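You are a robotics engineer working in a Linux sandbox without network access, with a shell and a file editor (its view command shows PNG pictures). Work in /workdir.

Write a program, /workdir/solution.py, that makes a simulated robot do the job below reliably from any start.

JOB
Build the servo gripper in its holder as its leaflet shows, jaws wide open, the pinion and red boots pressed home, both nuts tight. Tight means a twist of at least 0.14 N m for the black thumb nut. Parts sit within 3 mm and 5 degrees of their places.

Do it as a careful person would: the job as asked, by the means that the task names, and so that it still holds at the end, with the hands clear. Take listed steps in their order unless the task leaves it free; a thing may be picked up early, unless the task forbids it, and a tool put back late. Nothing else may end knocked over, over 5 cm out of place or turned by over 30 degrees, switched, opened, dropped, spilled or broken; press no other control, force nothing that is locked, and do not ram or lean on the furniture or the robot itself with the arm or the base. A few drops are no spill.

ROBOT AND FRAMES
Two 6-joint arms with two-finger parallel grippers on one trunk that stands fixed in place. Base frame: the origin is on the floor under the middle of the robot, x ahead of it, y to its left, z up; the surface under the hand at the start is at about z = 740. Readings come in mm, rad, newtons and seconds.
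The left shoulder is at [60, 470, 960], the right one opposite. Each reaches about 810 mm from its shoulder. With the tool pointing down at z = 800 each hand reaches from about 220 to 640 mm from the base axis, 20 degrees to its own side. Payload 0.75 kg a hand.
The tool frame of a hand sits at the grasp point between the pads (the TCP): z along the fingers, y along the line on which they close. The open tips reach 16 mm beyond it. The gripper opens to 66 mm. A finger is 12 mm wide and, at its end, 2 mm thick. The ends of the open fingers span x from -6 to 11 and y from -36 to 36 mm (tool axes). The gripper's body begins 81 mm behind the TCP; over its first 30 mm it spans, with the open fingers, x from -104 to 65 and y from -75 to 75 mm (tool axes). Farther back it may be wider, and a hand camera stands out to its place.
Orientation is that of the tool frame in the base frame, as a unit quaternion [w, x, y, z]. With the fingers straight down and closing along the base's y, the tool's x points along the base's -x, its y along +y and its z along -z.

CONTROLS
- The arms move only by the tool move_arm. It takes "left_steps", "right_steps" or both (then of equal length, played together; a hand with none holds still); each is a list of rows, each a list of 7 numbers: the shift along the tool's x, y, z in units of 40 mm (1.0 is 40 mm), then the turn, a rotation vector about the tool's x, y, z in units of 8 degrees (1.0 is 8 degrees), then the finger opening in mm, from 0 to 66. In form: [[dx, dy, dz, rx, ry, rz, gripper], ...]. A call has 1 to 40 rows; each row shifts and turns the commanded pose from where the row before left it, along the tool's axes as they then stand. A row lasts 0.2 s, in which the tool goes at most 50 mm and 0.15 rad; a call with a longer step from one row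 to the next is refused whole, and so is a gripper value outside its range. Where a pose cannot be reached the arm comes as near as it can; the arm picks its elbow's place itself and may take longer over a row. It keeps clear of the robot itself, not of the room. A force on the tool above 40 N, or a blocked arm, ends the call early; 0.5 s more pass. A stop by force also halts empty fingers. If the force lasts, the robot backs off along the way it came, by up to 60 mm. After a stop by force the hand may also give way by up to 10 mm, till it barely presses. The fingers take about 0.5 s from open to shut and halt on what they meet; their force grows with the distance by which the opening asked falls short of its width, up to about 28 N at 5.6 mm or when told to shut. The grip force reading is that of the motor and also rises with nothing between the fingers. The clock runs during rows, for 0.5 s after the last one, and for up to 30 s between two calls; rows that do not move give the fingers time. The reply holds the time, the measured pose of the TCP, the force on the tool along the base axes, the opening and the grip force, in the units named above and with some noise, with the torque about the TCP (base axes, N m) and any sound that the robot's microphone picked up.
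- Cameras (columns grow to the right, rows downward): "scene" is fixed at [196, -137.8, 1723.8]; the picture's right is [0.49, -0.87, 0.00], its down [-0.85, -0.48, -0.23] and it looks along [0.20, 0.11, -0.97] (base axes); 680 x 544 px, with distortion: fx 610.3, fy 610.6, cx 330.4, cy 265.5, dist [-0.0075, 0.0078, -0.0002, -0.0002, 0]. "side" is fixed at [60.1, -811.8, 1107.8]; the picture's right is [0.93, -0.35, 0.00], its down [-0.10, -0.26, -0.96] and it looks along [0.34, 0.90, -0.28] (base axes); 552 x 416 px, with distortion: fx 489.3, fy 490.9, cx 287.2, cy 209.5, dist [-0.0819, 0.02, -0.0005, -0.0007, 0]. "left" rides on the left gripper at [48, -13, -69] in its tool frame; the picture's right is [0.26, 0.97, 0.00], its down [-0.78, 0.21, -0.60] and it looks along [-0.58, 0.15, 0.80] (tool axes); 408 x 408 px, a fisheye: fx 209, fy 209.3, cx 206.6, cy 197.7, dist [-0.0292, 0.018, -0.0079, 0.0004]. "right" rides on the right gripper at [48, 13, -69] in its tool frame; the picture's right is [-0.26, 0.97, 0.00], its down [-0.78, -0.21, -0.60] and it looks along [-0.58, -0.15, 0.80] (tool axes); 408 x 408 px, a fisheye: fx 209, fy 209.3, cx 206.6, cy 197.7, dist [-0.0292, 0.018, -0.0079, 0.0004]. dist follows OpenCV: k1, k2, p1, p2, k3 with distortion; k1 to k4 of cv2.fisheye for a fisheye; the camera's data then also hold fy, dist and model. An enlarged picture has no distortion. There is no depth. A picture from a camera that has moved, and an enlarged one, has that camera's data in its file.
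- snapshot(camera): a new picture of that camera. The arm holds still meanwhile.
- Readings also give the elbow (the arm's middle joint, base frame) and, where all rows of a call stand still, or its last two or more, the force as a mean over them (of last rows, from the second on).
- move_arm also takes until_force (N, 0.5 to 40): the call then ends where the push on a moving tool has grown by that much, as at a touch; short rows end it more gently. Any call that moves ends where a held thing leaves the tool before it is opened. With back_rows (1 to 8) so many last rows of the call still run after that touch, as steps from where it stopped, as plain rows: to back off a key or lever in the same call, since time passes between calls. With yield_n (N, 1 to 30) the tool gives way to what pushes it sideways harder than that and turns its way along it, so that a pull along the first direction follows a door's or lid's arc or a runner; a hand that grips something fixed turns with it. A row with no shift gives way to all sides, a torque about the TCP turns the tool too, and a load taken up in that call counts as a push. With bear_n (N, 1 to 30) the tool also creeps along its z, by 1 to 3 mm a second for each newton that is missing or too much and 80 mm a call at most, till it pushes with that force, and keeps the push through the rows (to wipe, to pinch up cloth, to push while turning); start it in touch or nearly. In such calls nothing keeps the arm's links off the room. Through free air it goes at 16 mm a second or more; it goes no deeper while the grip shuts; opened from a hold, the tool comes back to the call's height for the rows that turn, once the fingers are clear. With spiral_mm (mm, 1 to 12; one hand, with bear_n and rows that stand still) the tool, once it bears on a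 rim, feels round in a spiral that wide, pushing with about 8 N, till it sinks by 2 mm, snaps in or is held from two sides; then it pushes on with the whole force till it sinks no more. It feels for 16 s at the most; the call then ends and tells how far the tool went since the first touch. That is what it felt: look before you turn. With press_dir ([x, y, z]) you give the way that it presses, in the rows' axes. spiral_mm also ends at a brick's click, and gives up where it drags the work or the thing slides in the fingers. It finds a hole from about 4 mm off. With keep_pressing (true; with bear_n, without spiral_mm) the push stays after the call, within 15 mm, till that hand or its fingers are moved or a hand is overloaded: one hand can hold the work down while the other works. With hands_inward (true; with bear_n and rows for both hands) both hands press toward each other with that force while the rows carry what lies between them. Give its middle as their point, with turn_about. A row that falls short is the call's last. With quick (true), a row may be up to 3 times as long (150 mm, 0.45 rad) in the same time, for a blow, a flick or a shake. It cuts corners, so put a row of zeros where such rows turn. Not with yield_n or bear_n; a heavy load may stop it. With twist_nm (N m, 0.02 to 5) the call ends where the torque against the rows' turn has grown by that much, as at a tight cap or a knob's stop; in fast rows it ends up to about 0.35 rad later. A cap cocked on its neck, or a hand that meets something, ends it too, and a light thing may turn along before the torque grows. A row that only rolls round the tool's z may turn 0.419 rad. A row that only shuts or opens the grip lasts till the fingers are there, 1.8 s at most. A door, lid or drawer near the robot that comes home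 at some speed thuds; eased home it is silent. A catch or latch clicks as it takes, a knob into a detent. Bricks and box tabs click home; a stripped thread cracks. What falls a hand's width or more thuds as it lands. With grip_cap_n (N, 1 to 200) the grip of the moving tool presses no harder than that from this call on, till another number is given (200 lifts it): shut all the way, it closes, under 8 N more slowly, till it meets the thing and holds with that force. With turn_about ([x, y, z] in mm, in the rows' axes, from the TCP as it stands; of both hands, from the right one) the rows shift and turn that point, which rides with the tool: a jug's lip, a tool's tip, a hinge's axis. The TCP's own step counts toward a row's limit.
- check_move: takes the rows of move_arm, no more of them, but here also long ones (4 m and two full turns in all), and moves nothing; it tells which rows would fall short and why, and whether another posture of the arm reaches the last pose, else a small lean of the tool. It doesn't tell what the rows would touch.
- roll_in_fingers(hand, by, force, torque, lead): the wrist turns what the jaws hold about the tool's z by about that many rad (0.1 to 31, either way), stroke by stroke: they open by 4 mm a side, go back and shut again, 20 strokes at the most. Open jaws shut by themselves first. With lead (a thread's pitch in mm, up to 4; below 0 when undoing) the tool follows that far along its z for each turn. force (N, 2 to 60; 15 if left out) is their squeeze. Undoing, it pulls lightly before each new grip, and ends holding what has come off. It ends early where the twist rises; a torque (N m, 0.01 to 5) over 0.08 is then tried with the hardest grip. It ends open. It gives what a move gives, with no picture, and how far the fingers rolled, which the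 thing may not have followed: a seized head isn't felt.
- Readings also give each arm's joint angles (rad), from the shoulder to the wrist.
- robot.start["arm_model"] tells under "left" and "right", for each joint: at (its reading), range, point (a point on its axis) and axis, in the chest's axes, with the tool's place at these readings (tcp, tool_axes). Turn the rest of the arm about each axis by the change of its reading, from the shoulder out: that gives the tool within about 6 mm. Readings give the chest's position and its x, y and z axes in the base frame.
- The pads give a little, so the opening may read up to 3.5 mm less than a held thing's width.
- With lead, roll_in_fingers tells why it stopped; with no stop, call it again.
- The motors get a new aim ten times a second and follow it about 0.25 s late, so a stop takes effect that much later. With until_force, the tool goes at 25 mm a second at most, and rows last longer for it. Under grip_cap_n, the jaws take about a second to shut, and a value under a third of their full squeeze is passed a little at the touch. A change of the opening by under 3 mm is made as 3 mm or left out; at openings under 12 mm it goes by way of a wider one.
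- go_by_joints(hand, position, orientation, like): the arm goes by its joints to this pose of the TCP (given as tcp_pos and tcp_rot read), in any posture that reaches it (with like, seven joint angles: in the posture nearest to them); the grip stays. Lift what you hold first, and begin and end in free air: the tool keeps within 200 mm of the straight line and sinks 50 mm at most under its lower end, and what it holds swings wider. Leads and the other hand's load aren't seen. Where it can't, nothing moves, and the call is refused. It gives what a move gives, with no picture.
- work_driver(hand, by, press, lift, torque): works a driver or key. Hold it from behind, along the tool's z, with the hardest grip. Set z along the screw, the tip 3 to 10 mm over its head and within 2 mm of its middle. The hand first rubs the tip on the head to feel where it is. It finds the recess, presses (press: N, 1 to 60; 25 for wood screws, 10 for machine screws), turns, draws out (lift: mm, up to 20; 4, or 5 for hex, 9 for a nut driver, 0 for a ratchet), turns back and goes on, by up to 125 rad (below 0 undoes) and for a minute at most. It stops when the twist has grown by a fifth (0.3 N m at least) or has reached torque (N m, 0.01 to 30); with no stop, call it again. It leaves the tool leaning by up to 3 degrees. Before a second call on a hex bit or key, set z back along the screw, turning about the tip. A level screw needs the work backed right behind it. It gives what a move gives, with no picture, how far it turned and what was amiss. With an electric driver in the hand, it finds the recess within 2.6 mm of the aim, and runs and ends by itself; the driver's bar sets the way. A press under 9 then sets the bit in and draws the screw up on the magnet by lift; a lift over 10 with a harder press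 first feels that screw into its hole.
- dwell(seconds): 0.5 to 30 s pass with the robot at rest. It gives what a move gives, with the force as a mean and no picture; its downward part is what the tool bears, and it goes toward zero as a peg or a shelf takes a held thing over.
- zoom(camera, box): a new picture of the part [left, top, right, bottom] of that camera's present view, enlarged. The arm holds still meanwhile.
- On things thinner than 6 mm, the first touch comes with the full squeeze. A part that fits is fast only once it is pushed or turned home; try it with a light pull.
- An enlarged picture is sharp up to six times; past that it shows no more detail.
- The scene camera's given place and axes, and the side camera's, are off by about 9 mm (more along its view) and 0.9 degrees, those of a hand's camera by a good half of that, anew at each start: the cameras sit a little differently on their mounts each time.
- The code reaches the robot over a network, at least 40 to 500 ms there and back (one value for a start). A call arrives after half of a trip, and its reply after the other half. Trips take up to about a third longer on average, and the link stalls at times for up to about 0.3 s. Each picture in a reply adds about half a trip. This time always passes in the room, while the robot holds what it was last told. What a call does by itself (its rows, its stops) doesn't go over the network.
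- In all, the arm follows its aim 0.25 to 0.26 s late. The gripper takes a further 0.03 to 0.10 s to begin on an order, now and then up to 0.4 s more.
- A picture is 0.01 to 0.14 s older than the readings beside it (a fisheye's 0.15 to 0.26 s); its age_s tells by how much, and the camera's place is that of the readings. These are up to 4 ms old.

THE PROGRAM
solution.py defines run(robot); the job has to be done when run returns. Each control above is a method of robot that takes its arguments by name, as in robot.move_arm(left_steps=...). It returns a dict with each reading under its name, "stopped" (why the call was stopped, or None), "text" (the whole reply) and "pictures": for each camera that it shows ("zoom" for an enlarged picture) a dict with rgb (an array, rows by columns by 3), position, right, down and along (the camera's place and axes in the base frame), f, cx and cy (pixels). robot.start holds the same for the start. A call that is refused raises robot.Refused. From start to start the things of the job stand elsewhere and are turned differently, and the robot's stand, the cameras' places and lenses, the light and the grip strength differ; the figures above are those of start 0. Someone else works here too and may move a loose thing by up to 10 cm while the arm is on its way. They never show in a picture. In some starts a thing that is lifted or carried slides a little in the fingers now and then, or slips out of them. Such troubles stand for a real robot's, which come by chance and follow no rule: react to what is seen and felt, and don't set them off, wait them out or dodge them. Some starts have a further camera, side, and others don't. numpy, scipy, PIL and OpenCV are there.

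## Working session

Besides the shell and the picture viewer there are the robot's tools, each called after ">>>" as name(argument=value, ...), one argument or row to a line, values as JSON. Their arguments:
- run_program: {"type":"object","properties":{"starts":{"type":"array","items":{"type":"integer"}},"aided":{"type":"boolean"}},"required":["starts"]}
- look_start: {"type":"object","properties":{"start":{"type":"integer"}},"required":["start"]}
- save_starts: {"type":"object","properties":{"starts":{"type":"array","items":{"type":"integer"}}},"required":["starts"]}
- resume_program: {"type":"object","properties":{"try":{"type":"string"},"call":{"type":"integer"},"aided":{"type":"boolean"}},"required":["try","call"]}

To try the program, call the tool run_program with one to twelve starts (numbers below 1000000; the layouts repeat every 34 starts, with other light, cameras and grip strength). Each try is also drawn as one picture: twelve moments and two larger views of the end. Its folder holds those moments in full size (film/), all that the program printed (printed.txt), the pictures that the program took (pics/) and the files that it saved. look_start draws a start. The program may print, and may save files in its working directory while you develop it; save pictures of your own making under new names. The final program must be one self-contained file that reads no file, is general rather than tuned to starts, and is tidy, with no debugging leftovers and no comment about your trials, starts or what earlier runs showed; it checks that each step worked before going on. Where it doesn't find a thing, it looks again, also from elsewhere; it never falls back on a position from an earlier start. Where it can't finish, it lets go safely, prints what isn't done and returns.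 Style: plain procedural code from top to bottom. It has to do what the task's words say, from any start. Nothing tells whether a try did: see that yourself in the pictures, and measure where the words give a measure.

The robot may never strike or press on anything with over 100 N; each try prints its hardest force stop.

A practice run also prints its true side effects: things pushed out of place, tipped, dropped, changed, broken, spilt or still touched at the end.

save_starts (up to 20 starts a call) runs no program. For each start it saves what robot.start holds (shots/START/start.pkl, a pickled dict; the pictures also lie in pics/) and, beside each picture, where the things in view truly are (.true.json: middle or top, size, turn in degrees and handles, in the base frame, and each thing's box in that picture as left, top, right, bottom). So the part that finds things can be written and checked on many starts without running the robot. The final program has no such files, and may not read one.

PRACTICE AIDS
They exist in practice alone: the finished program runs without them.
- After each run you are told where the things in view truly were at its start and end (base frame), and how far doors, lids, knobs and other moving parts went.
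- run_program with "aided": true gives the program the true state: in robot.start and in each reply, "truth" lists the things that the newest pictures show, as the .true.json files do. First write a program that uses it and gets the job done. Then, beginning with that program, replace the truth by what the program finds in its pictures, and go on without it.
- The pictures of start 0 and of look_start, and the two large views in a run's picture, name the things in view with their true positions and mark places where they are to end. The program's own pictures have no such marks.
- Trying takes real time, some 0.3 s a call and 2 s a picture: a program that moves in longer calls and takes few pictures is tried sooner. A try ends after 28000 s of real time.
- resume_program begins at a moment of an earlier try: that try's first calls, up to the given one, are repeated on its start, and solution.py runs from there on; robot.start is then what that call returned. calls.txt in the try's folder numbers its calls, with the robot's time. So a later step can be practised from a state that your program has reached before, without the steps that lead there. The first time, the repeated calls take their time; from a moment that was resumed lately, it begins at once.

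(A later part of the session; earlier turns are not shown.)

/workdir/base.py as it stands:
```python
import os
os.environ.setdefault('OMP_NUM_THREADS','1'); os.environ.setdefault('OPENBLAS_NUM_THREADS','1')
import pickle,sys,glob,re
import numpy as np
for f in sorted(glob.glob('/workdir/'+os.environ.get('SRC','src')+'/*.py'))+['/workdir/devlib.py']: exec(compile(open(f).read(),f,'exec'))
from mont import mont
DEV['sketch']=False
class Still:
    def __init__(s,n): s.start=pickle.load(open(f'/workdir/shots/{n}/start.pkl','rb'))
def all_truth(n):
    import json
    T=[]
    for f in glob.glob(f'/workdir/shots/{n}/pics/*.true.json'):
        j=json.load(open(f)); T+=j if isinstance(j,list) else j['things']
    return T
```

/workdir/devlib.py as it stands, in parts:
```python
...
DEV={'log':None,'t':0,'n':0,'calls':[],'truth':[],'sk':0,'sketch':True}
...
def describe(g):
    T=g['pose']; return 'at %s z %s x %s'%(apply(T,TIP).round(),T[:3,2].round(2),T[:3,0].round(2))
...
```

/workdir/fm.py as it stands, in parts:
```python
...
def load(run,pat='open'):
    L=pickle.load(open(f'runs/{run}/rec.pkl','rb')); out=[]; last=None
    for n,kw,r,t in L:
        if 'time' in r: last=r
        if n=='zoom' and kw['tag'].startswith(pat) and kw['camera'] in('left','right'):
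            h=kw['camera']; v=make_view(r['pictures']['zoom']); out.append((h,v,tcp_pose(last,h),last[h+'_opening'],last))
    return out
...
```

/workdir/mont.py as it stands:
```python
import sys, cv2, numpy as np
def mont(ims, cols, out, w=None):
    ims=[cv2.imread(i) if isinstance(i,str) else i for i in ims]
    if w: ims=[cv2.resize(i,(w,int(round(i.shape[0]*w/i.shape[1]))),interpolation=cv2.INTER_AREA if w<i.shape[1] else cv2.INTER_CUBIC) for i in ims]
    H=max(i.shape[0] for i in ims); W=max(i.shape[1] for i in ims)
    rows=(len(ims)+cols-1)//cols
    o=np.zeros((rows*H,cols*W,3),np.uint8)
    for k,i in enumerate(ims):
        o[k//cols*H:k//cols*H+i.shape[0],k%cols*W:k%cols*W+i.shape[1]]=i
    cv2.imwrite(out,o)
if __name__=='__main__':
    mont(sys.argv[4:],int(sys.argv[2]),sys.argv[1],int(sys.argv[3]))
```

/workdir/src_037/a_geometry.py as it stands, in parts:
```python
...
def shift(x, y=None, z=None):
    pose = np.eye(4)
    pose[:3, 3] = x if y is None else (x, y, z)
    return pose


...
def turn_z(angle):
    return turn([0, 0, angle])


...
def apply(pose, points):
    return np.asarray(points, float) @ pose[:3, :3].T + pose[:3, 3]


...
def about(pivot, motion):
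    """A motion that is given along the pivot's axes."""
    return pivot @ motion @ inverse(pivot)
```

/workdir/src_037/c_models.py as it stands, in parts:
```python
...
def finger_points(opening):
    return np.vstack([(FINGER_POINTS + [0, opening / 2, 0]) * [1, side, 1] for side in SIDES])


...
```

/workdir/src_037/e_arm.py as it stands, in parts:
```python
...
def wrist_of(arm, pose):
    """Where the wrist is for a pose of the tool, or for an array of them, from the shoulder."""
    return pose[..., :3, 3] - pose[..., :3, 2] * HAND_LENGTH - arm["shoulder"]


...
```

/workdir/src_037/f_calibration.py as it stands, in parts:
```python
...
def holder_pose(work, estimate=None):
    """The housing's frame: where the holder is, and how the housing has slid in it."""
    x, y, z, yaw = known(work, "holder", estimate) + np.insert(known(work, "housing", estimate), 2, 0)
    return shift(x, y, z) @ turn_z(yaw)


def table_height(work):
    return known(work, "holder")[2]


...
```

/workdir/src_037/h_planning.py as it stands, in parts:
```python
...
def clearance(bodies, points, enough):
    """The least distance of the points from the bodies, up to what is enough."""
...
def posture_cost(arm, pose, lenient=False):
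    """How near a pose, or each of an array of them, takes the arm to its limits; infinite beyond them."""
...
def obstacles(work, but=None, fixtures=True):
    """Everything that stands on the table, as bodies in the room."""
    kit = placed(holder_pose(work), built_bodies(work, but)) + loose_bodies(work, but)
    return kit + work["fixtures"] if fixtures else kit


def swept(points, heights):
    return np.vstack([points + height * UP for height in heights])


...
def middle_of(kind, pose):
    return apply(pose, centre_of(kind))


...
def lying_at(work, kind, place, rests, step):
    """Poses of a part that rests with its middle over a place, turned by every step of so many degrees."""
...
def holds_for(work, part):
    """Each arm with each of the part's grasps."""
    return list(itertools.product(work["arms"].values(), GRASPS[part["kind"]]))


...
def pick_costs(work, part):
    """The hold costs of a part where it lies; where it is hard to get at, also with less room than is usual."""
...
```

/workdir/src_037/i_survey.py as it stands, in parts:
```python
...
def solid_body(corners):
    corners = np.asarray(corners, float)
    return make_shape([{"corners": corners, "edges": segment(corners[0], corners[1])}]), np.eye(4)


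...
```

View /workdir/runs/037_start112/film.png

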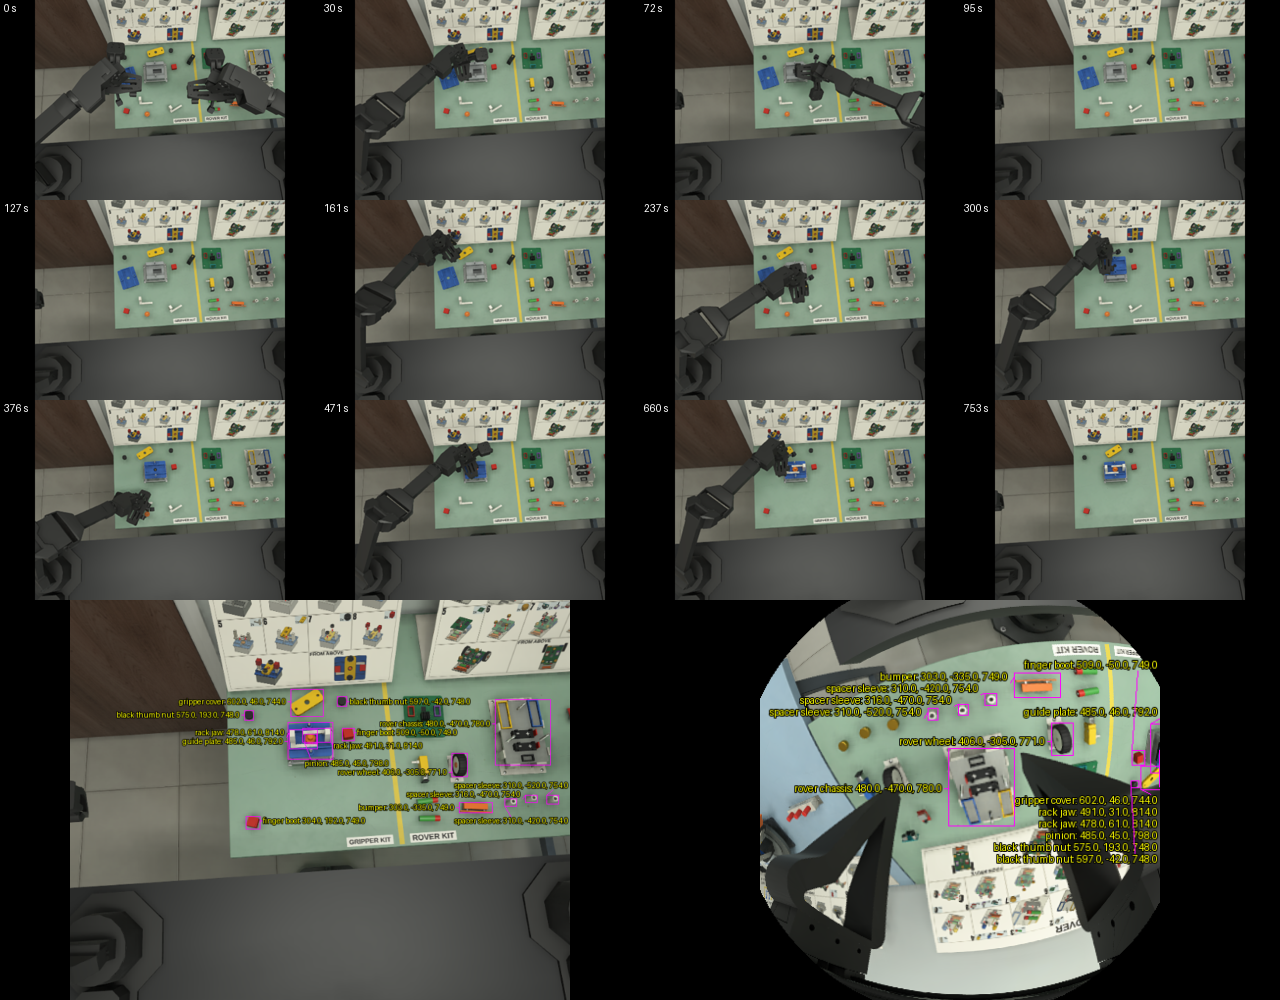

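```bash
cd /workdir; cat src/e_arm.py; cat > t85.py <<'E'
from base import *
work=pickle.load(open('runs/037_start112/state_444.pkl','rb'))
part=[p for p in work['parts'] if p['kind']=='cover'][0]
part['pose']=shift(596.7,45.9,737.4)@turn_z(30.2*DEG)
print(holder_pose(work)[:3,3],[ (s['low'],s['high']) for s,_ in work['fixtures']][:3])
bodies=obstacles(work,but=part)
rows=[]
for arm,g in holds_for(work,part):
    for T in TURNS['cover']:
        tool=part['pose']@T@g['pose']
        pc=posture_cost(arm,tool,True)
        if not np.isfinite(pc): continue
        over=apply(tool,HAND_CORNERS)[:,2].min()-table_height(work)
        if over<5: continue
        f=swept(apply(tool,finger_points(g['width']+7)),(0,5,11,25))
        fr=clearance(bodies,f,5); hr=clearance(bodies,swept(apply(tool,HAND_POINTS),(0,30)),25)
        rows.append((hr,fr,float(pc),over,np.linalg.norm(wrist_of(arm,tool)),f[:,2].min()-table_height(work),arm['hand'],g['use'],describe(g)))
for r in sorted(rows,reverse=True)[:20]: print(np.round(r[:6],1),*r[6:])
E
python3 t85.py
```

```text
# ---------------------------------------------------------------------------
# The arm's kinematics. Six joint angles, from the shoulder to the wrist.
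# ---------------------------------------------------------------------------

HANDS = ("left", "right")
UPPER_ARM, FOREARM, HAND_LENGTH, ELBOW_BEND = 305.9, 300.0, 199.7, 0.196


def about_z(angle):
    c, s = np.cos(angle), np.sin(angle)
    return np.array([[c, -s, 0], [s, c, 0], [0, 0, 1]])


def about_y(angle):
    c, s = np.cos(angle), np.sin(angle)
    return np.array([[c, 0, s], [0, 1, 0], [-s, 0, c]])


def arm_frames(arm, joints):
    """The tool's pose, and the axis of each joint with a point on it."""
    way, shoulder = arm["way"], arm["shoulder"]
    base = about_z(way * joints[0])
    elbow = shoulder + (base @ about_y(joints[1] + ELBOW_BEND))[:, 2] * UPPER_ARM
    fore = base @ about_y(joints[1] + joints[2])
    wrist = elbow + fore[:, 2] * FOREARM
    rolled = fore @ about_z(way * joints[3])
    pose = np.eye(4)
    pose[:3, :3] = rolled @ about_y(joints[4]) @ about_z(way * joints[5])
    pose[:3, 3] = wrist + pose[:3, 2] * HAND_LENGTH
    axes = np.array([way * UP, base[:, 1], base[:, 1], way * fore[:, 2], rolled[:, 1], way * pose[:3, 2]])
    return pose, axes, np.array([shoulder, shoulder, elbow, wrist, wrist, wrist])


def tool_pose(arm, joints):
    return arm_frames(arm, joints)[0]


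def jacobian(arm, joints):
    """Shift (mm) and turn (rad) of the tool, along the base axes, for each joint."""
    pose, axes, points = arm_frames(arm, joints)
    return np.vstack([np.cross(axes, pose[:3, 3] - points).T, axes.T])


def wrist_of(arm, pose):
    """Where the wrist is for a pose of the tool, or for an array of them, from the shoulder."""
    return pose[..., :3, 3] - pose[..., :3, 2] * HAND_LENGTH - arm["shoulder"]


def joints_for(arm, pose):
    """The elbow-up posture for a pose, or for an array of them; out of reach, the arm is stretched."""
    x, y, z = np.moveaxis(wrist_of(arm, pose), -1, 0)
    reach = np.clip(np.sqrt(x * x + y * y + z * z), 60, UPPER_ARM + FOREARM - 0.5)
    heading, slope = np.arctan2(y, x), np.arctan2(np.hypot(x, y), z)
    upper = slope - np.arccos((UPPER_ARM ** 2 + reach ** 2 - FOREARM ** 2) / (2 * UPPER_ARM * reach))
    fore = slope + np.arccos((FOREARM ** 2 + reach ** 2 - UPPER_ARM ** 2) / (2 * FOREARM * reach))
    first, second, third = (np.moveaxis(pose[..., row, :3], -1, 0) for row in range(3))
    ahead = np.cos(heading) * first + np.sin(heading) * second
    across = np.cos(heading) * second - np.sin(heading) * first
    over, along = np.cos(fore) * ahead - np.sin(fore) * third, np.sin(fore) * ahead + np.cos(fore) * third
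    way = arm["way"]
    return np.stack([way * heading, upper - ELBOW_BEND, fore - upper + ELBOW_BEND,
                     way * np.arctan2(across[2], over[2]), np.arccos(np.clip(along[2], -1, 1)),
                     way * np.arctan2(along[1], -along[0])], axis=-1)


[480.58  45.68 737.61] [(array([ 577.05, -396.26,  737.42]), array([ 772.77, -197.93,  822.42])), (array([ 482.79, -300.4 ,  737.42]), array([ 602.85, -191.32,  822.42])), (array([ 394.  , -240.  ,  737.42]), array([ 438.  , -218.  ,  775.82]))]
[  6.1   5.    3.2  29.8 584.1   2. ] left build at [ 0. 12.  6.] z [ 0.    0.57 -0.82] x [-0.   -0.82 -0.57]
[  5.6   5.    4.6  44.6 591.2   2. ] left build at [ 0. 12.  5.] z [-0.   -0.42 -0.91] x [-0.    0.91 -0.42]
[  5.5   5.    3.6  37.4 587.2   2. ] left build at [0. 0. 6.] z [-0.   -0.5  -0.87] x [-0.    0.87 -0.5 ]
[  5.5   5.    3.6  37.4 587.2   2. ] left build at [0. 0. 6.] z [ 0.    0.5  -0.87] x [-0.   -0.87 -0.5 ]
[  3.9   5.    4.   27.2 585.5   2. ] left build at [ 0. 20.  6.] z [ 0.    0.57 -0.82] x [-0.    0.82  0.57]
[  3.7   5.    4.3  34.  588.3  -1.4] left move at [0. 1. 2.] z [ 0.    0.5  -0.87] x [-0.   -0.87 -0.5 ]
[  3.7   5.    4.3  34.  588.3  -1.4] left move at [-0. -1.  2.] z [-0.   -0.5  -0.87] x [-0.    0.87 -0.5 ]
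[  3.7   5.    2.3  22.1 578.6   2. ] left build at [ 0. 20.  6.] z [ 0.    0.64 -0.77] x [-0.   -0.77 -0.64]
[  3.1   0.8   5.   51.5 593.2   2. ] left build at [ 0. 27.  5.] z [-0.   -0.34 -0.94] x [-0.    0.94 -0.34]
[  1.6   5.    2.9  14.6 579.6   2. ] left build at [ 0. 27.  6.] z [ 0.    0.64 -0.77] x [-0.    0.77  0.64]
[  1.4   5.    1.9  14.2 573.4   2. ] left build at [ 0. 27.  7.] z [ 0.    0.71 -0.71] x [-0.   -0.71 -0.71]
[  1.3   5.    2.   39.6 580.8   2. ] left build at [0. 0. 6.] z [-0.   -0.5  -0.87] x [-0.   -0.87  0.5 ]
[  1.3   5.    2.   39.6 580.8   2. ] left build at [0. 0. 6.] z [ 0.    0.5  -0.87] x [-0.    0.87  0.5 ]
[  1.2   5.    4.5  18.3 584.6  -1.8] left move at [ 0. 26.  2.] z [ 0.    0.64 -0.77] x [-0.   -0.77 -0.64]
[  0.9   5.    1.4  14.6 573.3   2. ] left build at [ 0. 20.  6.] z [ 0.    0.64 -0.77] x [-0.    0.77  0.64]
[  0.6   5.    0.9  14.2 567.2   2. ] left build at [ 0. 20.  7.] z [ 0.    0.71 -0.71] x [-0.   -0.71 -0.71]
[  0.5   5.    4.3  22.1 584.9   2. ] left build at [ 0. 27.  6.] z [ 0.    0.64 -0.77] x [-0.   -0.77 -0.64]
[  0.4   5.    1.9  27.2 578.3   2. ] left build at [ 0. 12.  6.] z [ 0.    0.57 -0.82] x [-0.    0.82  0.57]
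[  0.3   3.1   4.9  63.5 592.4   2. ] left build at [ 0. 20.  5.] z [-0.   -0.34 -0.94] x [-0.   -0.94  0.34]
[  0.    5.    0.9  22.1 571.4   2. ] left build at [ 0. 12.  6.] z [ 0.    0.64 -0.77] x [-0.   -0.77 -0.64]
```

```bash
cd /workdir; cat src/i_survey.py
```

```text
# ---------------------------------------------------------------------------
# Finding things on the table by their colours and outlines
# ---------------------------------------------------------------------------

# Logarithms of red over green, blue over green and brightness, each against the green mat's.
TONES = {"mat": (0, 0, 0), "shade": (0, 0, -0.45), "board": (-0.35, -0.12, -0.35), "tape": (0.3, -0.62, 0.05),
         "blue": (-0.28, 0.66, -0.5), "yellow": (0.35, -1.1, -0.05), "orange": (0.65, -0.52, -0.33),
         "red": (1.2, 0, -0.55), "black": (0.08, 0.04, -1.1), "dark": (0.13, 0.1, -0.55),
         "grey": (0.15, 0.12, -0.1), "white": (0.17, 0.08, 0.35)}
MAT = ["mat", "shade"]
COLOURS = {"holder": ["white", "grey", "dark", "black"], "servo": ["black", "dark"], "plate": ["blue"],
           "pinion": ["orange"], "rack": ["white", "grey"], "cover": ["yellow", "tape"], "nut": ["black", "dark"],
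           "boot": ["red"]}

# The part of the table that the hands reach (from and to x, from and to y), and the step of its map.
REACHED = (200, 800, -420, 420)
MAP_STEP = 2.0

# The share of a kind's edges that a picture has to show; a nut's knurled rim is not in its shape.
EDGES_NEEDED = {kind: 0.33 for kind in SHAPES} | {"nut": 0.22}

# Views of the holder that show up an arm's offsets: lean, swing and roll of the tool in degrees, and distance.
CALIBRATION_VIEWS = [(10, 0, 0, 125), (20, 35, 60, 105), (40, 20, 140, 115), (15, -20, 20, 90),
                     (25, -35, -65, 110), (35, -10, -140, 90)]


def viewing_pose(work, arm, target, lean, swing, roll, distance):
    """A pose in free air with the target ahead of the fingers; it leans as much more as the reach needs."""
    heading = np.arctan2(*(target - arm["shoulder"])[1::-1])
    for more in range(0, 60, 5):
        pose = tool_along(heading + swing * DEG * (1 - more / 80), (lean + more) * DEG) @ turn_z(roll * DEG)
        pose = shift(target) @ pose @ shift(15, 0, -distance)
        pose = lifted(pose, max(0.0, travel_height(work) + 12 - lowest_point(arm, pose)))
        if posture_cost(arm, pose) < 3:
            return pose
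    return None


def go_and_look(work, target, swing, distance):
    """Bring the nearer hand to where it sees the target. Gives its camera, or None."""
    for arm in sorted(work["arms"].values(), key=lambda arm: np.linalg.norm(target - arm["shoulder"])):
        for lean in (25, 5):
            pose = viewing_pose(work, arm, target, lean, swing, 0, distance)
            if pose is not None:
                make_room(work, arm)
                travel(work, arm, pose, WIDE_OPEN)
                return arm["hand"]
    return None


def calibrate(work, arm):
    """Learn the offsets of an arm's joints and camera. Tells whether enough views were good."""
    make_room(work, arm)
    surprises, fingers = [], False
    for angles in CALIBRATION_VIEWS:
        pose = viewing_pose(work, arm, apply(holder_pose(work), [0, 0, 35]), *angles)
        if pose is None:
            continue
        travel(work, arm, pose, WIDE_OPEN)
        fingers = fingers or look_at_fingers(work, arm)
        fit = look_at_housing(work, arm["hand"])
        surprises += [fit["surprise"]] if fit["good"] else []
    note("calibrated", arm["hand"], len(surprises), known(work, arm["hand"] + " base"), known(work, "holder"), known(work, arm["hand"] + " joints") / DEG, six(from_six(known(work, arm["hand"]))))  #D
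    if not fingers or len(surprises) < 4:
        return False
    arm["looseness"] = np.clip(arm["looseness"] * np.sqrt(np.mean(surprises[1:]) / 3), 0.7, 5)
    note("looseness", arm["looseness"])  #D
    return True


def mark_colours(view):
    """Give each pixel of a view the name of the nearest tone."""
    rgb = view["rgb"] + 4
    green = (rgb[..., 1] > 1.08 * rgb[..., 0]) & (rgb[..., 1] > 1.04 * rgb[..., 2]) & (rgb[..., 1] > 60)
    mat = np.median(rgb[green], axis=0) if green.mean() > 0.02 else rgb.mean() * np.array([0.93, 1.12, 0.96])
    logs = np.log(rgb / mat)
    tones = np.dstack([logs[..., 0] - logs[..., 1], logs[..., 2] - logs[..., 1], logs.mean(axis=2)])
    distances = [np.sum(((tones - tone) * [1, 1, 0.35]) ** 2, axis=2) for tone in TONES.values()]
    view["colours"] = np.argmin(distances, axis=0)
    return view


def grown(mask, size):
    return cv2.dilate(np.uint8(mask), np.ones((size, size)))


def opened(mask, size):
    """The mask without what is narrower than so many pixels."""
    return cv2.morphologyEx(np.uint8(mask), cv2.MORPH_OPEN, np.ones((size, size)))


def coloured(view, names):
    return np.isin(view["colours"], [list(TONES).index(name) for name in names])


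def without(view, mask):
    """The view with bare mat in place of what the mask covers."""
    return dict(view, colours=np.where(mask, list(TONES).index("mat"), view["colours"]))


def on_level(view, camera, pixel, height):
    """The point of the room at that height which a pixel shows."""
    ray = camera[:3, :3] @ [*((pixel - view["centre"]) / view["f"]), 1]
    return camera[:3, 3] + ray * (height - camera[2, 3]) / ray[2]


def paint(image, view, bodies, corner=(0, 0), scale=1.0):
    """Fill the outlines of bodies that are given in the camera's frame."""
    for shape, pose in bodies:
        for corners in shape["pieces"]:
            pixels = np.clip((project(view, apply(pose, corners)) - corner) * scale, -3000, 3000)
            cv2.fillConvexPoly(image, cv2.convexHull(np.round(pixels * 16).astype(np.int32)), 1, shift=4)
    return image


def covered_by(work, view, bodies, grow=0):
    """The pixels of a view that bodies of the room cover, and so many more all round."""
    mask = paint(np.zeros(view["rgb"].shape[:2], np.uint8), view, placed(inverse(true_camera(work, view)), bodies))
    return grown(mask, 2 * grow + 1) > 0


def colour_weigher(work, view, part):
    """A boot has few edges, so a fit of one counts only as far as it covers the red in the view. See locate."""
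    if part["kind"] != "boot":
        return None
    eye, red = true_camera(work, view), coloured(mark_colours(view), COLOURS["boot"])
    other = covered_by(work, view, [body for body in obstacles(work, but=part) if body[0] is SHAPES["boot"]], 5)
    in_sight = ~covered_by(work, view, placed(eye, hand_screens(work, view, load=False)), 3)

    def weigh(bodies):
        own = covered_by(work, view, placed(eye, bodies))
        match = np.sum(own & red & in_sight) / max(np.sum((own | red & ~other) & in_sight), 1)
        return min(1.0, match / 0.9) ** 4
    return weigh


def shapes_of(kind):
    return [SHAPES["holder"], SHAPES["housing"]] if kind == "holder" else [SHAPES[kind]]


def bodies_of(kind, pose):
    return [(shape, pose) for shape in shapes_of(kind)]


def scan(work, view, kind, poses, radius, grain):
    """Slide each pose by up to radius mm to where its outline is full of the kind's colour and stands free.

    The poses share one middle. Gives pairs of score and pose, the best first.
    """
    camera, middle = true_camera(work, view), middle_of(kind, poses[0])
    to_camera = inverse(camera)
    seen = apply(to_camera, middle)
    if seen[2] < 40:
        return []
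    scale = seen[2] / view["f"] / grain
    size = max(np.linalg.norm(shape["corners"] - centre_of(kind), axis=1).max() for shape in shapes_of(kind))
    half, span = int((size * 1.2 + 6) / grain), int(radius / grain)
    grid = np.dstack(np.meshgrid(*[np.arange(-half - span, half + span + 1) / scale] * 2)) + project(view, seen)
    inside = np.all((grid >= 0) & (grid < view["size"]), axis=2)
    own, other = (sample(mask.astype(np.float32), grid) * inside
                  for mask in (coloured(view, COLOURS[kind]), ~coloured(view, MAT)))
    if own.sum() * grain ** 2 < 100:
        return []
    around, matches = (0.7 * own + 0.3 * other).astype(np.float32), []
    for pose in poses:
        mask = paint(np.zeros((2 * half + 1,) * 2, np.float32), view, bodies_of(kind, to_camera @ pose),
                     project(view, seen) - half / scale, scale)
        ring = cv2.dilate(mask, np.ones((int(10 / grain) | 1,) * 2)) - mask
        score = (cv2.matchTemplate(own.astype(np.float32), mask / (mask.sum() + 1), cv2.TM_CCORR)
                 - cv2.matchTemplate(around, ring / (ring.sum() + 1), cv2.TM_CCORR))
        _, best, _, place = cv2.minMaxLoc(score)
        target = on_level(view, camera, project(view, seen) + (np.array(place) - span) / scale, middle[2])
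        matches.append((best, shift(target - middle) @ pose))
    return sorted(matches, key=lambda match: -match[0])


def candidates(work, view, kind, centre, radius):
    """The likeliest places of a kind within the radius of the centre, short of the leaflet with its pictures."""
    matches, count = [], int(np.ceil(radius / 55))
    for offset in itertools.product((np.arange(count) - (count - 1) / 2) * 110, repeat=2):
        if np.hypot(*offset) < radius + 40 and centre[0] + offset[0] < work["leaflet"] + 40:
            poses = lying_at(work, kind, centre[:2] + offset, RESTS[kind][:1], 15)
            matches += scan(work, view, kind, poses, 80, 2.0)[:1]
    chosen = []
    for score, pose in sorted(matches, key=lambda match: -match[0]):
        middle = middle_of(kind, pose)
        in_range = np.hypot(*(middle - centre)[:2]) < radius and middle[0] < work["leaflet"]
        if in_range and all(np.linalg.norm(middle - other) > 20 for _, other in chosen):
            chosen.append((score, middle))
    note("candidates", kind, [("%.2f" % s, p[:2].round()) for s, p in chosen[:4]])  #D
    return [middle for score, middle in chosen[:3] if score > max(0.12, chosen[0][0] - 0.25)]


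def any_side_down(kind):
    """Turns that put each side of a part, and each direction in between, downward."""
    turns = []
    for tilt in np.arange(0, 181, 15 if SYMMETRY[kind] > 2 else 22.5) * DEG:
        count = 1 if SYMMETRY[kind] > 2 or np.sin(tilt) < 0.1 else 4 * int(1.3 + 3 * np.sin(tilt)) // SYMMETRY[kind]
        turns += [turn_y(tilt) @ turn_z(2 * np.pi * k / count / SYMMETRY[kind]) for k in range(count)]
    return turns


def marks_seen(view, bodies, screens):
    """How much of the marks on the bodies a view shows; that tells their ends apart."""
    edges = seen_edges(view, [(dict(shape, edges=shape["marks"], rounds=[]), pose) for shape, pose in bodies], screens)
    return match_edges(view, *edge_pixels(view, edges), 1.5)[1].mean() if len(edges) > 5 else 0.0


def close_view(work, camera, kind, middles):
    """An enlarged picture that holds a thing of that kind at any of these places, and the camera's pose for it."""
    reach = np.linalg.norm(SHAPES[kind]["high"] - SHAPES[kind]["low"]) / 2 + 22
    around = reach * np.vstack([np.eye(3), -np.eye(3)])
    view = take_view(work, camera, np.vstack([middle + around for middle in middles]), 0)
    return dict(view, eye=true_camera(work, view), screens=hand_screens(work, view))


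def fit_guess(view, kind, guess, bodies, starts=None):
    """Refine a guess of a thing's pose by a view, and add to its score how well it fits."""
    to_camera, pivot = inverse(view["eye"]), shift(middle_of(kind, guess["pose"]))
    own, screens = bodies_of(kind, to_camera @ guess["pose"]), view["screens"] + placed(to_camera, bodies)
    if starts:
        starts = [about(to_camera, start) for start in starts]
        fit = locate(view, own, to_camera @ pivot, guess["doubt"], screens, starts, 4.0, 2)
    else:
        fit = fit_edges(view, own, to_camera @ pivot, guess["doubt"], screens)
    score = (fit["found"] + 0.4 * marks_seen(view, placed(fit["motion"], own), screens)) * min(1.0, fit["count"] / 40)
    return {"pose": about(pivot, from_six(fit["six"])) @ guess["pose"], "score": guess["score"] + score,
            "doubt": np.linalg.inv(np.linalg.inv(guess["doubt"]) + fit["information"]) + spread(1.0, 1.5)}


def fit_matches(view, kind, matches, most, degrees):
    """Guesses of a thing's pose, from so many of the best matches that are turned differently."""
    guesses, tried = [], []
    for score, pose in sorted(matches, key=lambda match: -match[0] - 0.05 * (np.abs(match[1][2, :3]).max() > 0.99)):
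        if len(tried) < most and all(np.linalg.norm(apart(kind, pose, other)[3:]) > 25 * DEG for other in tried):
            tried.append(pose)
            guess = {"pose": pose, "doubt": spread([2.5, 2.5, 1.5], degrees), "score": score}
            guesses.append(fit_guess(view, kind, guess, []))
    return guesses


def near_holder(work, point):
    """Whether a thing that is seen at this point may lie up on the housing."""
    return np.linalg.norm((point - holder_pose(work)[:3, 3])[:2]) < 120


def examine(work, camera, kind, middle, tumbled):
    """Look closely at what may be a thing of that kind. Gives guesses of its pose, the best first.

    One that has not tumbled lies on the table as it came.
    """
    make_room(work, work["arms"].get(camera))
    view = mark_colours(close_view(work, camera, kind, [middle]))
    matches = scan(work, view, kind, lying_at(work, kind, middle, RESTS[kind][:1], 7.5), 24 if tumbled else 14, 0.8)
    guesses = fit_matches(view, kind, matches, 5, [0.3, 0.3, 5])
    if tumbled:
        poses = lying_at(work, kind, middle, any_side_down(kind), 15)
        matches = scan(work, view, kind, poses, 24, 1.2)
        if near_holder(work, middle):
            rise_by = shift((view["eye"][:3, 3] - middle) * 55 / (view["eye"][2, 3] - middle[2]))
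            matches += scan(work, view, kind, [rise_by @ pose for pose in poses], 24, 1.2)
        guesses += fit_matches(view, kind, matches, 36, 10)
    guesses.sort(key=lambda guess: -guess["score"])
    note("examine", kind, tumbled, [("%.2f" % g["score"], six(g["pose"])) for g in guesses[:3]])  #D
    if guesses: sketch(view, "examine %s %.2f" % (kind, guesses[0]["score"]), [(shape, inverse(view["eye"]) @ guesses[0]["pose"]) for shape in shapes_of(kind)])  #D
    return [dict(guess, view=view) for guess in guesses]


def best_quarter_turn(kind, pose, views, bodies):
    """A part may look much the same from its other end or side, so each quarter turn of its pose has its say."""
    trials = []
    for quarter in range(4):
        turned = about(shift(middle_of(kind, pose)), turn_z(quarter * np.pi / 2)) @ pose
        trial = {"pose": turned, "doubt": spread(1.5, 3), "score": 0.1 * (quarter == 0)}
        for view in views:
            trial = fit_guess(view, kind, trial, bodies)
        trials.append(trial)
    note("quarters", kind, ["%.2f" % trial["score"] for trial in trials])  #D
    best = max(trials, key=lambda trial: trial["score"])
    return pose if best is trials[0] else best["pose"]


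def cross_examine(work, part, guesses, tumbled):
    """Choose among guesses of a part's pose and find its height, by two views of a hand. Gives the pose, or None."""
    kind, bodies = part["kind"], obstacles(work, but=part, fixtures=False)
    first, middle = guesses[0]["view"], middle_of(kind, guesses[0]["pose"])
    ray = (first["eye"][:3, 3] - middle) / (first["eye"][2, 3] - middle[2])
    top = travel_height(work) + 10 if near_holder(work, middle) else table_height(work) + 40
    ends = [middle + ray * (height - middle[2]) for height in (table_height(work), top)]
    views = []
    for swing in (-40, 40):
        camera = go_and_look(work, np.mean(ends, axis=0), swing, 105)
        views += [close_view(work, camera, kind, ends)] if camera else []
    results = []
    for guess in guesses[:12]:
        low = resting(work, kind, guess["pose"])[2, 3] - guess["pose"][2, 3]
        heights = np.arange(low, top - middle_of(kind, guess["pose"])[2], 6) if tumbled else [low]
        along = np.concatenate([ray, np.zeros(3)]) * (40 if tumbled else 1)
        trials = []
        for order in itertools.permutations(views):
            trial = dict(guess, doubt=guess["doubt"] + np.outer(along, along))
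            for view in order:
                starts = [shift(ray * height) for height in heights] if view is order[0] else None
                trial = fit_guess(view, kind, trial, bodies, starts)
            trials.append(trial)
        for trial in trials:
            sunk = resting(work, kind, trial["pose"])[2, 3] - trial["pose"][2, 3]
            trial["score"] -= 0.15 * max(sunk - 2.5, 0)
        results.append(max(trials, key=lambda trial: trial["score"]))
    results.sort(key=lambda result: -result["score"])
    note("cross", kind, len(views), [("%.2f" % g["score"], six(g["pose"])) for g in results[:3]], truth(kind))  #D
    for view in [first] + views: sketch(view, "cross %s %.2f" % (kind, results[0]["score"]), [(SHAPES[kind], inverse(view["eye"]) @ results[0]["pose"])])  #D
    if DEV["sketch"]: pickle.dump((dict(work, robot=None), part, guesses, views, tumbled), open("dbg/cross_%d.pkl" % DEV["n"], "wb")) if tumbled else None  #D
    if results[0]["score"] < 0.7 + 0.65 * len(views):
        return None
    return best_quarter_turn(kind, results[0]["pose"], [*views, first], bodies)


def search(work, view, part, centre, radius, tumbled):
    """The pose of a missing part within the radius of the centre, or None."""
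    kind = part["kind"]
    places = [examine(work, view["camera"], kind, middle, tumbled)
              for middle in candidates(work, view, kind, centre, radius)]
    places = [guesses for guesses in places if guesses and guesses[0]["score"] >= (0.5 if tumbled else 1.2)]
    if not places:
        return None
    guesses = max(places, key=lambda guesses: guesses[0]["score"])
    pose = cross_examine(work, part, guesses, tumbled) if tumbled or kind == "boot" else guesses[0]["pose"]
    flat = None if pose is None else laid_flat(work, kind, pose)
    return pose if flat is None else flat


def look_at_part(work, camera, part, mm, degrees):
    """Find a loose part about where it is thought to lie. Gives how far it was from there, or None."""
    kind, flat = part["kind"], laid_flat(work, part["kind"], part["pose"])
    pose = part["pose"] if flat is None else flat
    view = take_view(work, camera, apply(pose, SHAPES[kind]["corners"]), 4 + 2 * mm)
    middle = shift(middle_of(kind, pose))
    others = obstacles(work, but=part, fixtures=False)
    screens = hand_screens(work, view) + placed(inverse(true_camera(work, view)), others)
    doubt = spread(min(mm, 2.5), min(degrees, 5)) if flat is None else spread([mm, mm, 0.8], [0.3, 0.3, degrees])
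    fit = refine(work, view, [(SHAPES[kind], inverse(middle) @ pose)],
                 lambda estimate: inverse(true_camera(work, view, estimate)) @ middle,
                 doubt, screens, EDGES_NEEDED[kind])
    if not fit["good"]:
        return None
    eye = true_camera(work, view)
    seen = eye @ fit["seen"]
    if flat is not None:
        seen = shift(on_level(view, eye, project(view, fit["seen"][:3, 3]), middle[2, 3])) @ turn_z(yaw_of(seen))
    note("part", kind, flat is not None, six(inverse(middle) @ seen))  #D
    part["pose"] = seen @ inverse(middle) @ pose
    return np.linalg.norm(to_six(inverse(middle) @ seen) * [1, 1, 1, 20, 20, 20])


def overview(work):
    """The scene camera's whole view, with the arms out of it."""
    make_room(work)
    return mark_colours(take_view(work, "scene"))


def find_holder(work):
    """Tells whether the holder with its housing was found."""
    view = overview(work)
    for middle in candidates(work, view, "holder", np.array([520, 0, 0]), 320):
        for guess in examine(work, "scene", "holder", middle, False)[:1]:
            if guess["score"] > 1.0:
                work["estimate"][UNKNOWNS["holder"]] = [*guess["pose"][:2, 3], TABLE_HEIGHT, yaw_of(guess["pose"])]
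                if look_at_housing(work, "scene")["good"]:
                    return True
    return False


def solid_body(corners):
    corners = np.asarray(corners, float)
    return make_shape([{"corners": corners, "edges": segment(corners[0], corners[1])}]), np.eye(4)


def from_above(work, view, names):
    """For a grid over the table: where a view shows these colours."""
    x0, x1, y0, y1 = REACHED
    x, y = np.meshgrid(np.arange(x0, x1, MAP_STEP), np.arange(y0, y1, MAP_STEP), indexing="ij")
    pixels = project(view, apply(inverse(true_camera(work, view)), np.dstack([x, y, 0 * x + table_height(work)])))
    inside = np.all((pixels >= 0) & (pixels < view["size"]), axis=2)
    return inside & (sample(coloured(view, names).astype(np.float32), pixels) > 0.5)


def leaflet_foot(work, view):
    """How far ahead the leaflet stands on the table, behind the holder."""
    sheet = opened(from_above(work, view, ["white"]), 14)
    x = REACHED[0] + MAP_STEP * np.nonzero(sheet)[0]
    x = x[x > known(work, "holder")[0] + 90]
    return np.percentile(x, 1) if len(x) > 300 else np.inf


def map_table(work, view):
    """From a view without the kit: the free mat, and what else stands there as rough solids."""
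    (x0, _, y0, y1), table = REACHED, table_height(work)
    shown, mat, yellow, white = (from_above(work, view, names) for names in (TONES, MAT, ["yellow", "tape"], ["white"]))
    tape = grown(yellow, 3) > opened(~mat, 9)
    taken = opened(~(mat | tape) | ~shown, 3)
    work["mat room"] = cv2.distanceTransform(np.pad(1 - taken, 1), cv2.DIST_L2, 5)[1:-1, 1:-1] * MAP_STEP
    top = cv2.convexHull(np.argwhere(work["mat room"] > 12)[:, ::-1].astype(np.int32))
    taken *= cv2.fillConvexPoly(np.zeros_like(taken), top, 1)
    work["fixtures"] = []
    for contour in cv2.findContours(taken, cv2.RETR_EXTERNAL, cv2.CHAIN_APPROX_NONE)[0]:
        blob = cv2.drawContours(np.zeros_like(taken), [contour], -1, 1, -1)
        width = 2 * MAP_STEP * cv2.distanceTransform(blob, cv2.DIST_L2, 5).max()
        is_label = width < 32 and white[blob > 0].mean() > 0.3 and blob.sum() * MAP_STEP ** 2 > 2.5 * width ** 2
        if width > 10 and not is_label and white[blob > 0].sum() * MAP_STEP ** 2 < 8000:
            polygon = cv2.boxPoints(cv2.minAreaRect(contour))[:, ::-1] * MAP_STEP + [x0, y0]
            work["fixtures"].append(solid_body(raised(polygon, table, table + min(85, 1.6 * width))))
    if work["leaflet"] < np.inf:
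        profile = ((0, 0), (90, 0), (90, 280))
        corners = [[work["leaflet"] + back, y, table + up] for y in (y0, y1) for back, up in profile]
        work["fixtures"].append(solid_body(corners))
    if DEV["sketch"]: cv2.imwrite("dbg/map_%d.png" % DEV["n"], np.uint8(np.dstack([taken * 255, np.minimum(work["mat room"] * 4, 255), white * 255]))[::-1, ::-1])  #D
    note("fixtures", work["leaflet"], [((s["low"] + s["high"])[:2] / 2 - known(work, "holder")[:2]).round() for s, _ in work["fixtures"] if s["high"][1] > known(work, "holder")[1] - 225])  #D


def mat_room(work, x, y):
    """How far a place is from the mat's edge and from things that are not of the kit."""
    row, column = int((x - REACHED[0]) / MAP_STEP), int((y - REACHED[2]) / MAP_STEP)
    rows, columns = work["mat room"].shape
    return work["mat room"][row, column] if 0 <= row < rows and 0 <= column < columns else 0.0


def changes(picture, before):
    """Where a picture differs from an earlier one of the same camera."""
    ratio = np.log((picture + 12) / (before + 12))
    differs = np.abs(ratio - np.median(ratio, axis=(0, 1))).max(axis=2) > 0.14
    return grown(opened(differs, 3), 3) > 0


def last_seen(part):
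    return part["last"] if part["pose"] is None else part["pose"]


def lose(part):
    """The part is not where it was thought to be, and may lie any way up."""
    part.update(state="loose", pose=None, last=last_seen(part))


def find_part(work, view, changed, part):
    """The pose of a missing part: where the table has changed, else anywhere on it, else from the hands."""
    kind, centre = part["kind"], holder_pose(work)[:3, 3]
    known_bodies, pose = obstacles(work, fixtures=False), None
    if part["last"] is not None:
        alike = [body for body in known_bodies
                 if any(body[0] is SHAPES[other] for other in HOLDS if COLOURS[other] == COLOURS[kind])]
        likely = changed | covered_by(work, view, bodies_of(kind, part["last"]), 5)
        likely &= ~covered_by(work, view, alike, 1)
        pose = search(work, without(view, ~likely), part, centre, 380, True)
    if pose is None:
        pose = search(work, without(view, covered_by(work, view, known_bodies, 2)), part, centre, 380, False)
    for offset in ((90, 0), (0, 120), (0, -120), (-150, 90), (-150, -110)):
        place = centre + [*offset, 0]
        camera = go_and_look(work, place, 0, 170) if pose is None else None
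        if camera:
            near = mark_colours(take_view(work, camera))
            hidden = known_bodies + placed(true_camera(work, near), hand_screens(work, near))
            pose = search(work, without(near, covered_by(work, near, hidden, 3)), part, place, 150, True)
    return pose


def survey(work):
    """Look the table over, and find each loose part that is not where it was. Gives the scene camera's picture."""
    view = overview(work)
    look_at_housing(work, "scene")
    work["leaflet"] = leaflet_foot(work, view)
    changed = changes(view["rgb"], view["rgb"] if work["before"] is None else work["before"])
    loose = [part for part in work["parts"] if part["state"] == "loose"]
    for part in loose:
        if part["pose"] is not None:
            disturbed = changed[covered_by(work, view, bodies_of(part["kind"], part["pose"]))].mean() > 0.15
            if disturbed and look_at_part(work, "scene", part, 1.5, 2) is None:
                lose(part)
    for part in loose:
        if part["pose"] is None:
            part["pose"] = find_part(work, view, changed, part)
    map_table(work, without(view, covered_by(work, view, obstacles(work, fixtures=False), 2)))
    return view["rgb"]
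```

```bash
cd /workdir; cat stress.py; cat t52.py; sed -n 1,40p src/k_steps.py; cat t25.py
```

```text
import sys; sys.path.insert(0,'/workdir')
from base import *
import base
def run(robot):
    DEV['sketch']=True
    n=int(re.findall(r'\d+',os.getcwd())[-1]); rng=np.random.default_rng(n+SEED); note('START',n,os.getcwd())
    if n%34 not in REAL:
        base.tighten=lambda *a: True
        plain=base.travel
        def travel(work,arm,pose,grip=None):
            part=arm['holds']
            if part and 'drop' not in part:
                part['drop']=rng.random()<CHANCE[part['kind']]
                if part['drop']:
                    share=rng.uniform(0,.85); rise(work,arm); a=true_tool(work,arm); b=at_travel_height(work,arm,pose)
                    qa,qb=reachable_joints(arm,a),reachable_joints(arm,b)
                    plain(work,arm,at_travel_height(work,arm,tool_pose(arm,qa+share*(qb-qa))))
                    note('DROP',part['kind'],'share %.2f'%share,six(true_tool(work,arm)))
                    set_grip(work,arm,min(arm['width']+5,66),3,grip_cap_n=200); set_grip(work,arm,0,4)
            return plain(work,arm,pose,grip)
        base.travel=travel
        step=base.do_step
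        def do_step(work,kind,seat):
            if not step(work,kind,seat):
                note('GAVE UP',kind,truth(kind))
                return kind in('pinion','nut','boot')
            return True
        base.do_step=do_step
        base.TRIES_PER_STEP=8
    dev_run(robot,base.run)
SEED=0; REAL=(19,)
CHANCE=dict(servo=.6,plate=.25,pinion=.7,rack=.5,cover=.3,nut=.6,boot=.5)
from t42 import *
import base,time
def fake_move(work,parts,seat,detour=False):
    P=[(plan(work,p,holder_pose(work)@seat,detour),p) for p in parts]; P=[x for x in P if x[0]]
    if not P: OUT.append(parts[0]['kind']+':NONE'); parts[0].update(state='built',seat=seat); return
    r,p=min(P,key=lambda x:x[0][0]); OUT.append('%s%s:%s%.0f%s%s'%('EARLY-' if detour else '',p['kind'][:3],r[1]['hand'][0].upper(),r[0],r[2]['use'][0] if r[2]['use']!='build' else '','' if r[3] is None else '>'))
    if r[3] is None: p.update(state='built',seat=seat)
    else: p['pose']=r[3]
base.move_part=fake_move
for n in map(int,sys.argv[1:]):
    try: work=setup2(n)
    except Exception as e: print(n,'no',e); continue
    OUT=[]; t0=time.time()
    for kind,seat in STEPS:
        for it in range(8):
            if it<4 and kind in('servo','rack') and fetch_early(work): continue
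            c=[p for p in work['parts'] if p['kind']==kind and p['state']=='loose']
            if not c: work['parts'].append(dict(kind=kind,state='built',seat=seat)); OUT.append(kind+':-'); break
            fake_move(work,c,seat)
            if part_in(work,kind,seat): break
    print(n,work['estimate'][:2],' '.join(OUT),'%.0fs'%(time.time()-t0),flush=True)
# ---------------------------------------------------------------------------
# Building in
# ---------------------------------------------------------------------------

JAW_OPEN, BOOT_HEIGHT = 39.6, 29.6

# The leaflet's steps in their order, with each part's seat in the housing's frame.
STEPS = [("servo", shift(10, 0, 7.7)), ("plate", shift(0, 0, 45)), ("pinion", shift(0, 0, 45.5)),
         ("rack", shift(JAW_OPEN, 0, 49)), ("rack", turn_z(np.pi) @ shift(JAW_OPEN, 0, 49)), ("cover", shift(0, 0, 57)),
         ("nut", shift(0, STUD_Y, 65)), ("nut", shift(0, -STUD_Y, 65)),
         ("boot", shift(JAW_OPEN, 0, 49 + BOOT_HEIGHT)), ("boot", turn_z(np.pi) @ shift(JAW_OPEN, 0, 49 + BOOT_HEIGHT))]

# For each kind: how high over its seat it first touches, how far it has to sink from there to be in,
# and how high and at how many degrees it may stand once it is let go.
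ENTRY = {"servo": 25.5, "plate": 28, "pinion": 4.5, "rack": 9, "cover": 16, "nut": 8, "boot": 20.5}
ENTERED = {kind: 4.2 for kind in ENTRY} | {"pinion": 2.6}
STANDS_HIGH = {kind: 2.8 for kind in ENTRY} | {"plate": 5.5, "pinion": 4.5, "nut": 9.5, "boot": 14}
LEANS = {kind: 4.5 for kind in ENTRY} | {"plate": 8, "nut": 9, "boot": 9}

# Where the fingertips may press a part home, and with how many newtons, one after the other.
PRESS_POINTS = {kind: [(0, 0, SHAPES[kind]["high"][2])] for kind in ("pinion", "boot")}
PRESS_POINTS["plate"] = [(x, y, 4) for x in (-26, 26) for y in (-STUD_Y, 0, STUD_Y)]
PRESS_FORCES = {kind: (10, 15, 20, 24, 28, 31) for kind in PRESS_POINTS} | {"plate": (8, 12)}

# For each kind: how truly it has to be aimed in mm, and how far from its middle that still counts.
FITS = {"servo": (0.3, 20), "plate": (0.25, 33), "pinion": (0.25, 12), "rack": (0.3, 35), "cover": (0.25, 33),
        "nut": (0.25, 0), "boot": (0.5, 10)}
OFFSETS = [(0, 0), (0, 0), (0.8, 0), (-0.8, 0), (0, 0.8), (0, -0.8), (1.1, 1.1), (-1.1, -1.1), (1.1, -1.1), (-1.1, 1.1)]


def over_seat(work, arm, seat, height):
    return carrying_to(arm, lifted(holder_pose(work) @ seat, height))


def seat_miss(work, arm, seat):
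    """How the held part lies against its seat, along the holder's axes."""
    pose = inverse(holder_pose(work)) @ true_tool(work, arm) @ arm["in hand"]
    return np.concatenate([pose[:3, 3] - seat[:3, 3], to_six(pose @ inverse(seat))[3:]])


import pickle,sys
C=pickle.load(open(f'runs/{sys.argv[1]}/rec.pkl','rb'))
name=sys.argv[2]
last=None
for i,(n,kw,r) in enumerate(C):
    if int(sys.argv[3])<=i<=int(sys.argv[4]):
        T=[(t['centre'],t['yaw'],t['tilt'],t['foot_top_z']) for t in r.get('truth',[]) if name in t['name']]
        if T and T!=last: print(i,n,T); last=T
```

```bash
cd /workdir; cat t42.py | head -40; cat > t86.py <<'E'
import pickle,glob,numpy as np
K=('guide plate','gripper cover','gripper servo','rack jaw','pinion','black thumb nut','finger boot')
for f in sorted(glob.glob('runs/03[1357]_*/rec.pkl')+glob.glob('runs/02[6-9]_*/rec.pkl')):
    try: C=pickle.load(open(f,'rb'))
    except Exception: continue
    known={}; H=None; out=[]
    for i,(n,kw,r) in enumerate(C):
        T=r.get('truth') or []
        for t in T:
            if t['name']=='gripper housing': H=np.array(t['centre'][:2])
        for k in K:
            cur=[t for t in T if t['name']==k]
            for t in cur:
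                c=np.array(t['centre']); L=known.setdefault(k,[])
                d=[np.linalg.norm(c-p[0]) for p in L]
                if d and min(d)<3: continue
                # same yaw, on table, seen before within 105
                m=[p for p in L if abs(p[1]-t['yaw'])<1.5 and abs(p[0][2]-c[2])<1.5 and 12<np.linalg.norm(c-p[0])<110 and t['foot_top_z'][0]<741]
                if m: out.append('%s %s->%s d%.0f @%d'%(k.split()[-1],(m[-1][0][:2]).astype(int),(c[:2]).astype(int),np.linalg.norm(c-m[-1][0]),i))
                L.append((c,t['yaw']))
    print(f.split('/')[1],H,out)
E
python3 t86.py | cut -c1-200 | grep -v "\[\]$"; python3 t86.py | wc -l
```

```text
from t33 import *
DEV['log']=open('/dev/null','w')
import t33
def truth_of(n):
    T=all_truth(n)
    for f in sorted(glob.glob(f'/workdir/runs/*_start{n}/rec.pkl')):
        C=pickle.load(open(f,'rb'))[:45]
        for c in C if C[0][2]['time']<.5 else []:
            T+= c[2].get('truth',[])
    return T
t33.all_truth=truth_of
def setup2(n):
    work=setup(n); P=[]
    for p in work['parts']:
        if not any(q['kind']==p['kind'] and np.linalg.norm(q['pose'][:3,3]-p['pose'][:3,3])<12 for q in P): P.append(p)
    work['parts']=P; return work
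if __name__=='__main__':
  for n,k,xy in((6,'boot',(583,14)),(5,'nut',(577,54)),(7,'rack',(646,-14))):
    work=setup2(n); print(n,[(p['kind'],middle_of(p['kind'],p['pose'])[:2].round()) for p in work['parts']])
    hard=min((p for p in work['parts'] if p['kind']==k),key=lambda p:np.hypot(*(middle_of(k,p['pose'])[:2]-xy)))
    out=[]
    for kind,seat in STEPS:
        out.append('%s %.1f'%(kind,hold_costs(work,hard,hard['pose'],APPROACH_GAP,('build','move','askew')).min()))
        c=[p for p in work['parts'] if p['kind']==kind and p['state']=='loose' and p is not hard]
        if not c: work['parts'].append(dict(kind=kind,state='built',seat=seat)); continue
        c[0].update(state='built',seat=seat)
    print(out)
028_start1 [485.  -5.] ['plate [536 136]->[447 128] d89 @108']
029_start16 [535. -55.] ['plate [ 350 -173]->[ 347 -224] d51 @129']
029_start8 [485.  45.] ['plate [502 174]->[556 186] d55 @111']
035_start35 [485.  -5.] ['pinion [ 453 -147]->[ 392 -104] d75 @164']
035_start82 [485.  95.] ['plate [572 236]->[522 235] d50 @110', 'plate [522 235]->[500 234] d22 @111']
037_start106 [535.  -5.] ['cover [ 561 -126]->[ 514 -131] d47 @373', 'cover [ 514 -131]->[ 502 -132] d12 @374', 'cover [ 502 -132]->[ 484 -134] d18 @375']
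037_start109 [535. -55.] ['plate [464  88]->[491  75] d30 @136']
037_start112 [485.  45.] ['cover [594  90]->[602  46] d45 @447']
61
```

```bash
cd /workdir; cat > t87.py <<'E'
from base import *
import base,time
DEV['log']=open('/dev/null','w')
def world(hx,hy,kind):
    work=pickle.load(open('runs/037_start112/state_444.pkl','rb'))
    work['estimate'][:2]=hx,hy; work['failed']=[]
    n=max(i for i,(k,_) in enumerate(STEPS) if k==kind)
    work['parts']=[dict(kind=k,state='built',seat=s) for k,s in STEPS[:n]]
    t=table_height(work)
    work['fixtures']=[solid_body([[hx+168+b,y,t+u] for y in(-420,420) for b,u in((0,0),(90,0),(90,280))])]
    return work
if __name__=='__main__':
  for kind in sys.argv[3:]:
    hx,hy=float(sys.argv[1]),float(sys.argv[2]); work=world(hx,hy,kind); rng=np.random.default_rng(0); t0=time.time()
    print(kind,hx,hy,'columns dy -150..150')
    for dx in range(150,-101,-25):
        row=''
        for dy in range(150,-151,-25):
            good=tot=0
            for _ in range(3):
                pose=lying_at(work,kind,np.array([hx+dx,hy+dy]),RESTS[kind][:1],360)[0]
                pose=about(shift(middle_of(kind,pose)),turn_z(rng.uniform(0,6.28)))@pose
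                pts=np.vstack([apply(pose,SHAPES[kind]['edges'][:,:3])])
                if clearance(obstacles(work),pts,10)<6: continue
                tot+=1; good+=pick_costs(work,dict(kind=kind,pose=pose,state='loose')).min()<np.inf
            row+=' ' if not tot else '.' if good==tot else str(tot-good) if good else 'X'
        print('%4d |%s|'%(dx,row))
    print('%.0fs'%(time.time()-t0))
E
(timeout 560 python3 t87.py 485 45 cover nut > v/z1.txt &  timeout 560 python3 t87.py 535 -5 cover pinion > v/z2.txt; wait); paste v/z1.txt v/z2.txt
```

```text
cover 485.0 45.0 columns dy -150..150	cover 535.0 -5.0 columns dy -150..150
 150 |             |	 150 |             |
 125 |.. ..X.XX.111|	 125 |.. .XXXXX.111|
 100 |..112XXX21X2.|	 100 |21X2XXXX21X21|
  75 |....     ..1.|	  75 |.X2.     ..1.|
  50 |...       .1.|	  50 |12X       .11|
  25 |...       X..|	  25 |...       X..|
   0 |...        ..|	   0 |..1        ..|
 -25 |...       ...|	 -25 |...       ...|
 -50 |...       ...|	 -50 |...       ...|
 -75 |....     ....|	 -75 |....     ....|
-100 |.............|	-100 |.............|
83s	72s
nut 485.0 45.0 columns dy -150..150	pinion 535.0 -5.0 columns dy -150..150
 150 |......1XX....|	 150 |....XXXXX....|
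 125 |.......X.....|	 125 |.....XXX.....|
 100 |......1X.....|	 100 |.....2X1.....|
  75 |.....1XX.....|	  75 |.....XXX.....|
  50 |....     ....|	  50 |....     ....|
  25 |....     ....|	  25 |....     ....|
   0 |....     ....|	   0 |....     ....|
 -25 |....     ....|	 -25 |....     ....|
 -50 |....     ....|	 -50 |....     ....|
 -75 |.............|	 -75 |.............|
-100 |.............|	-100 |.............|
201s	106s
```

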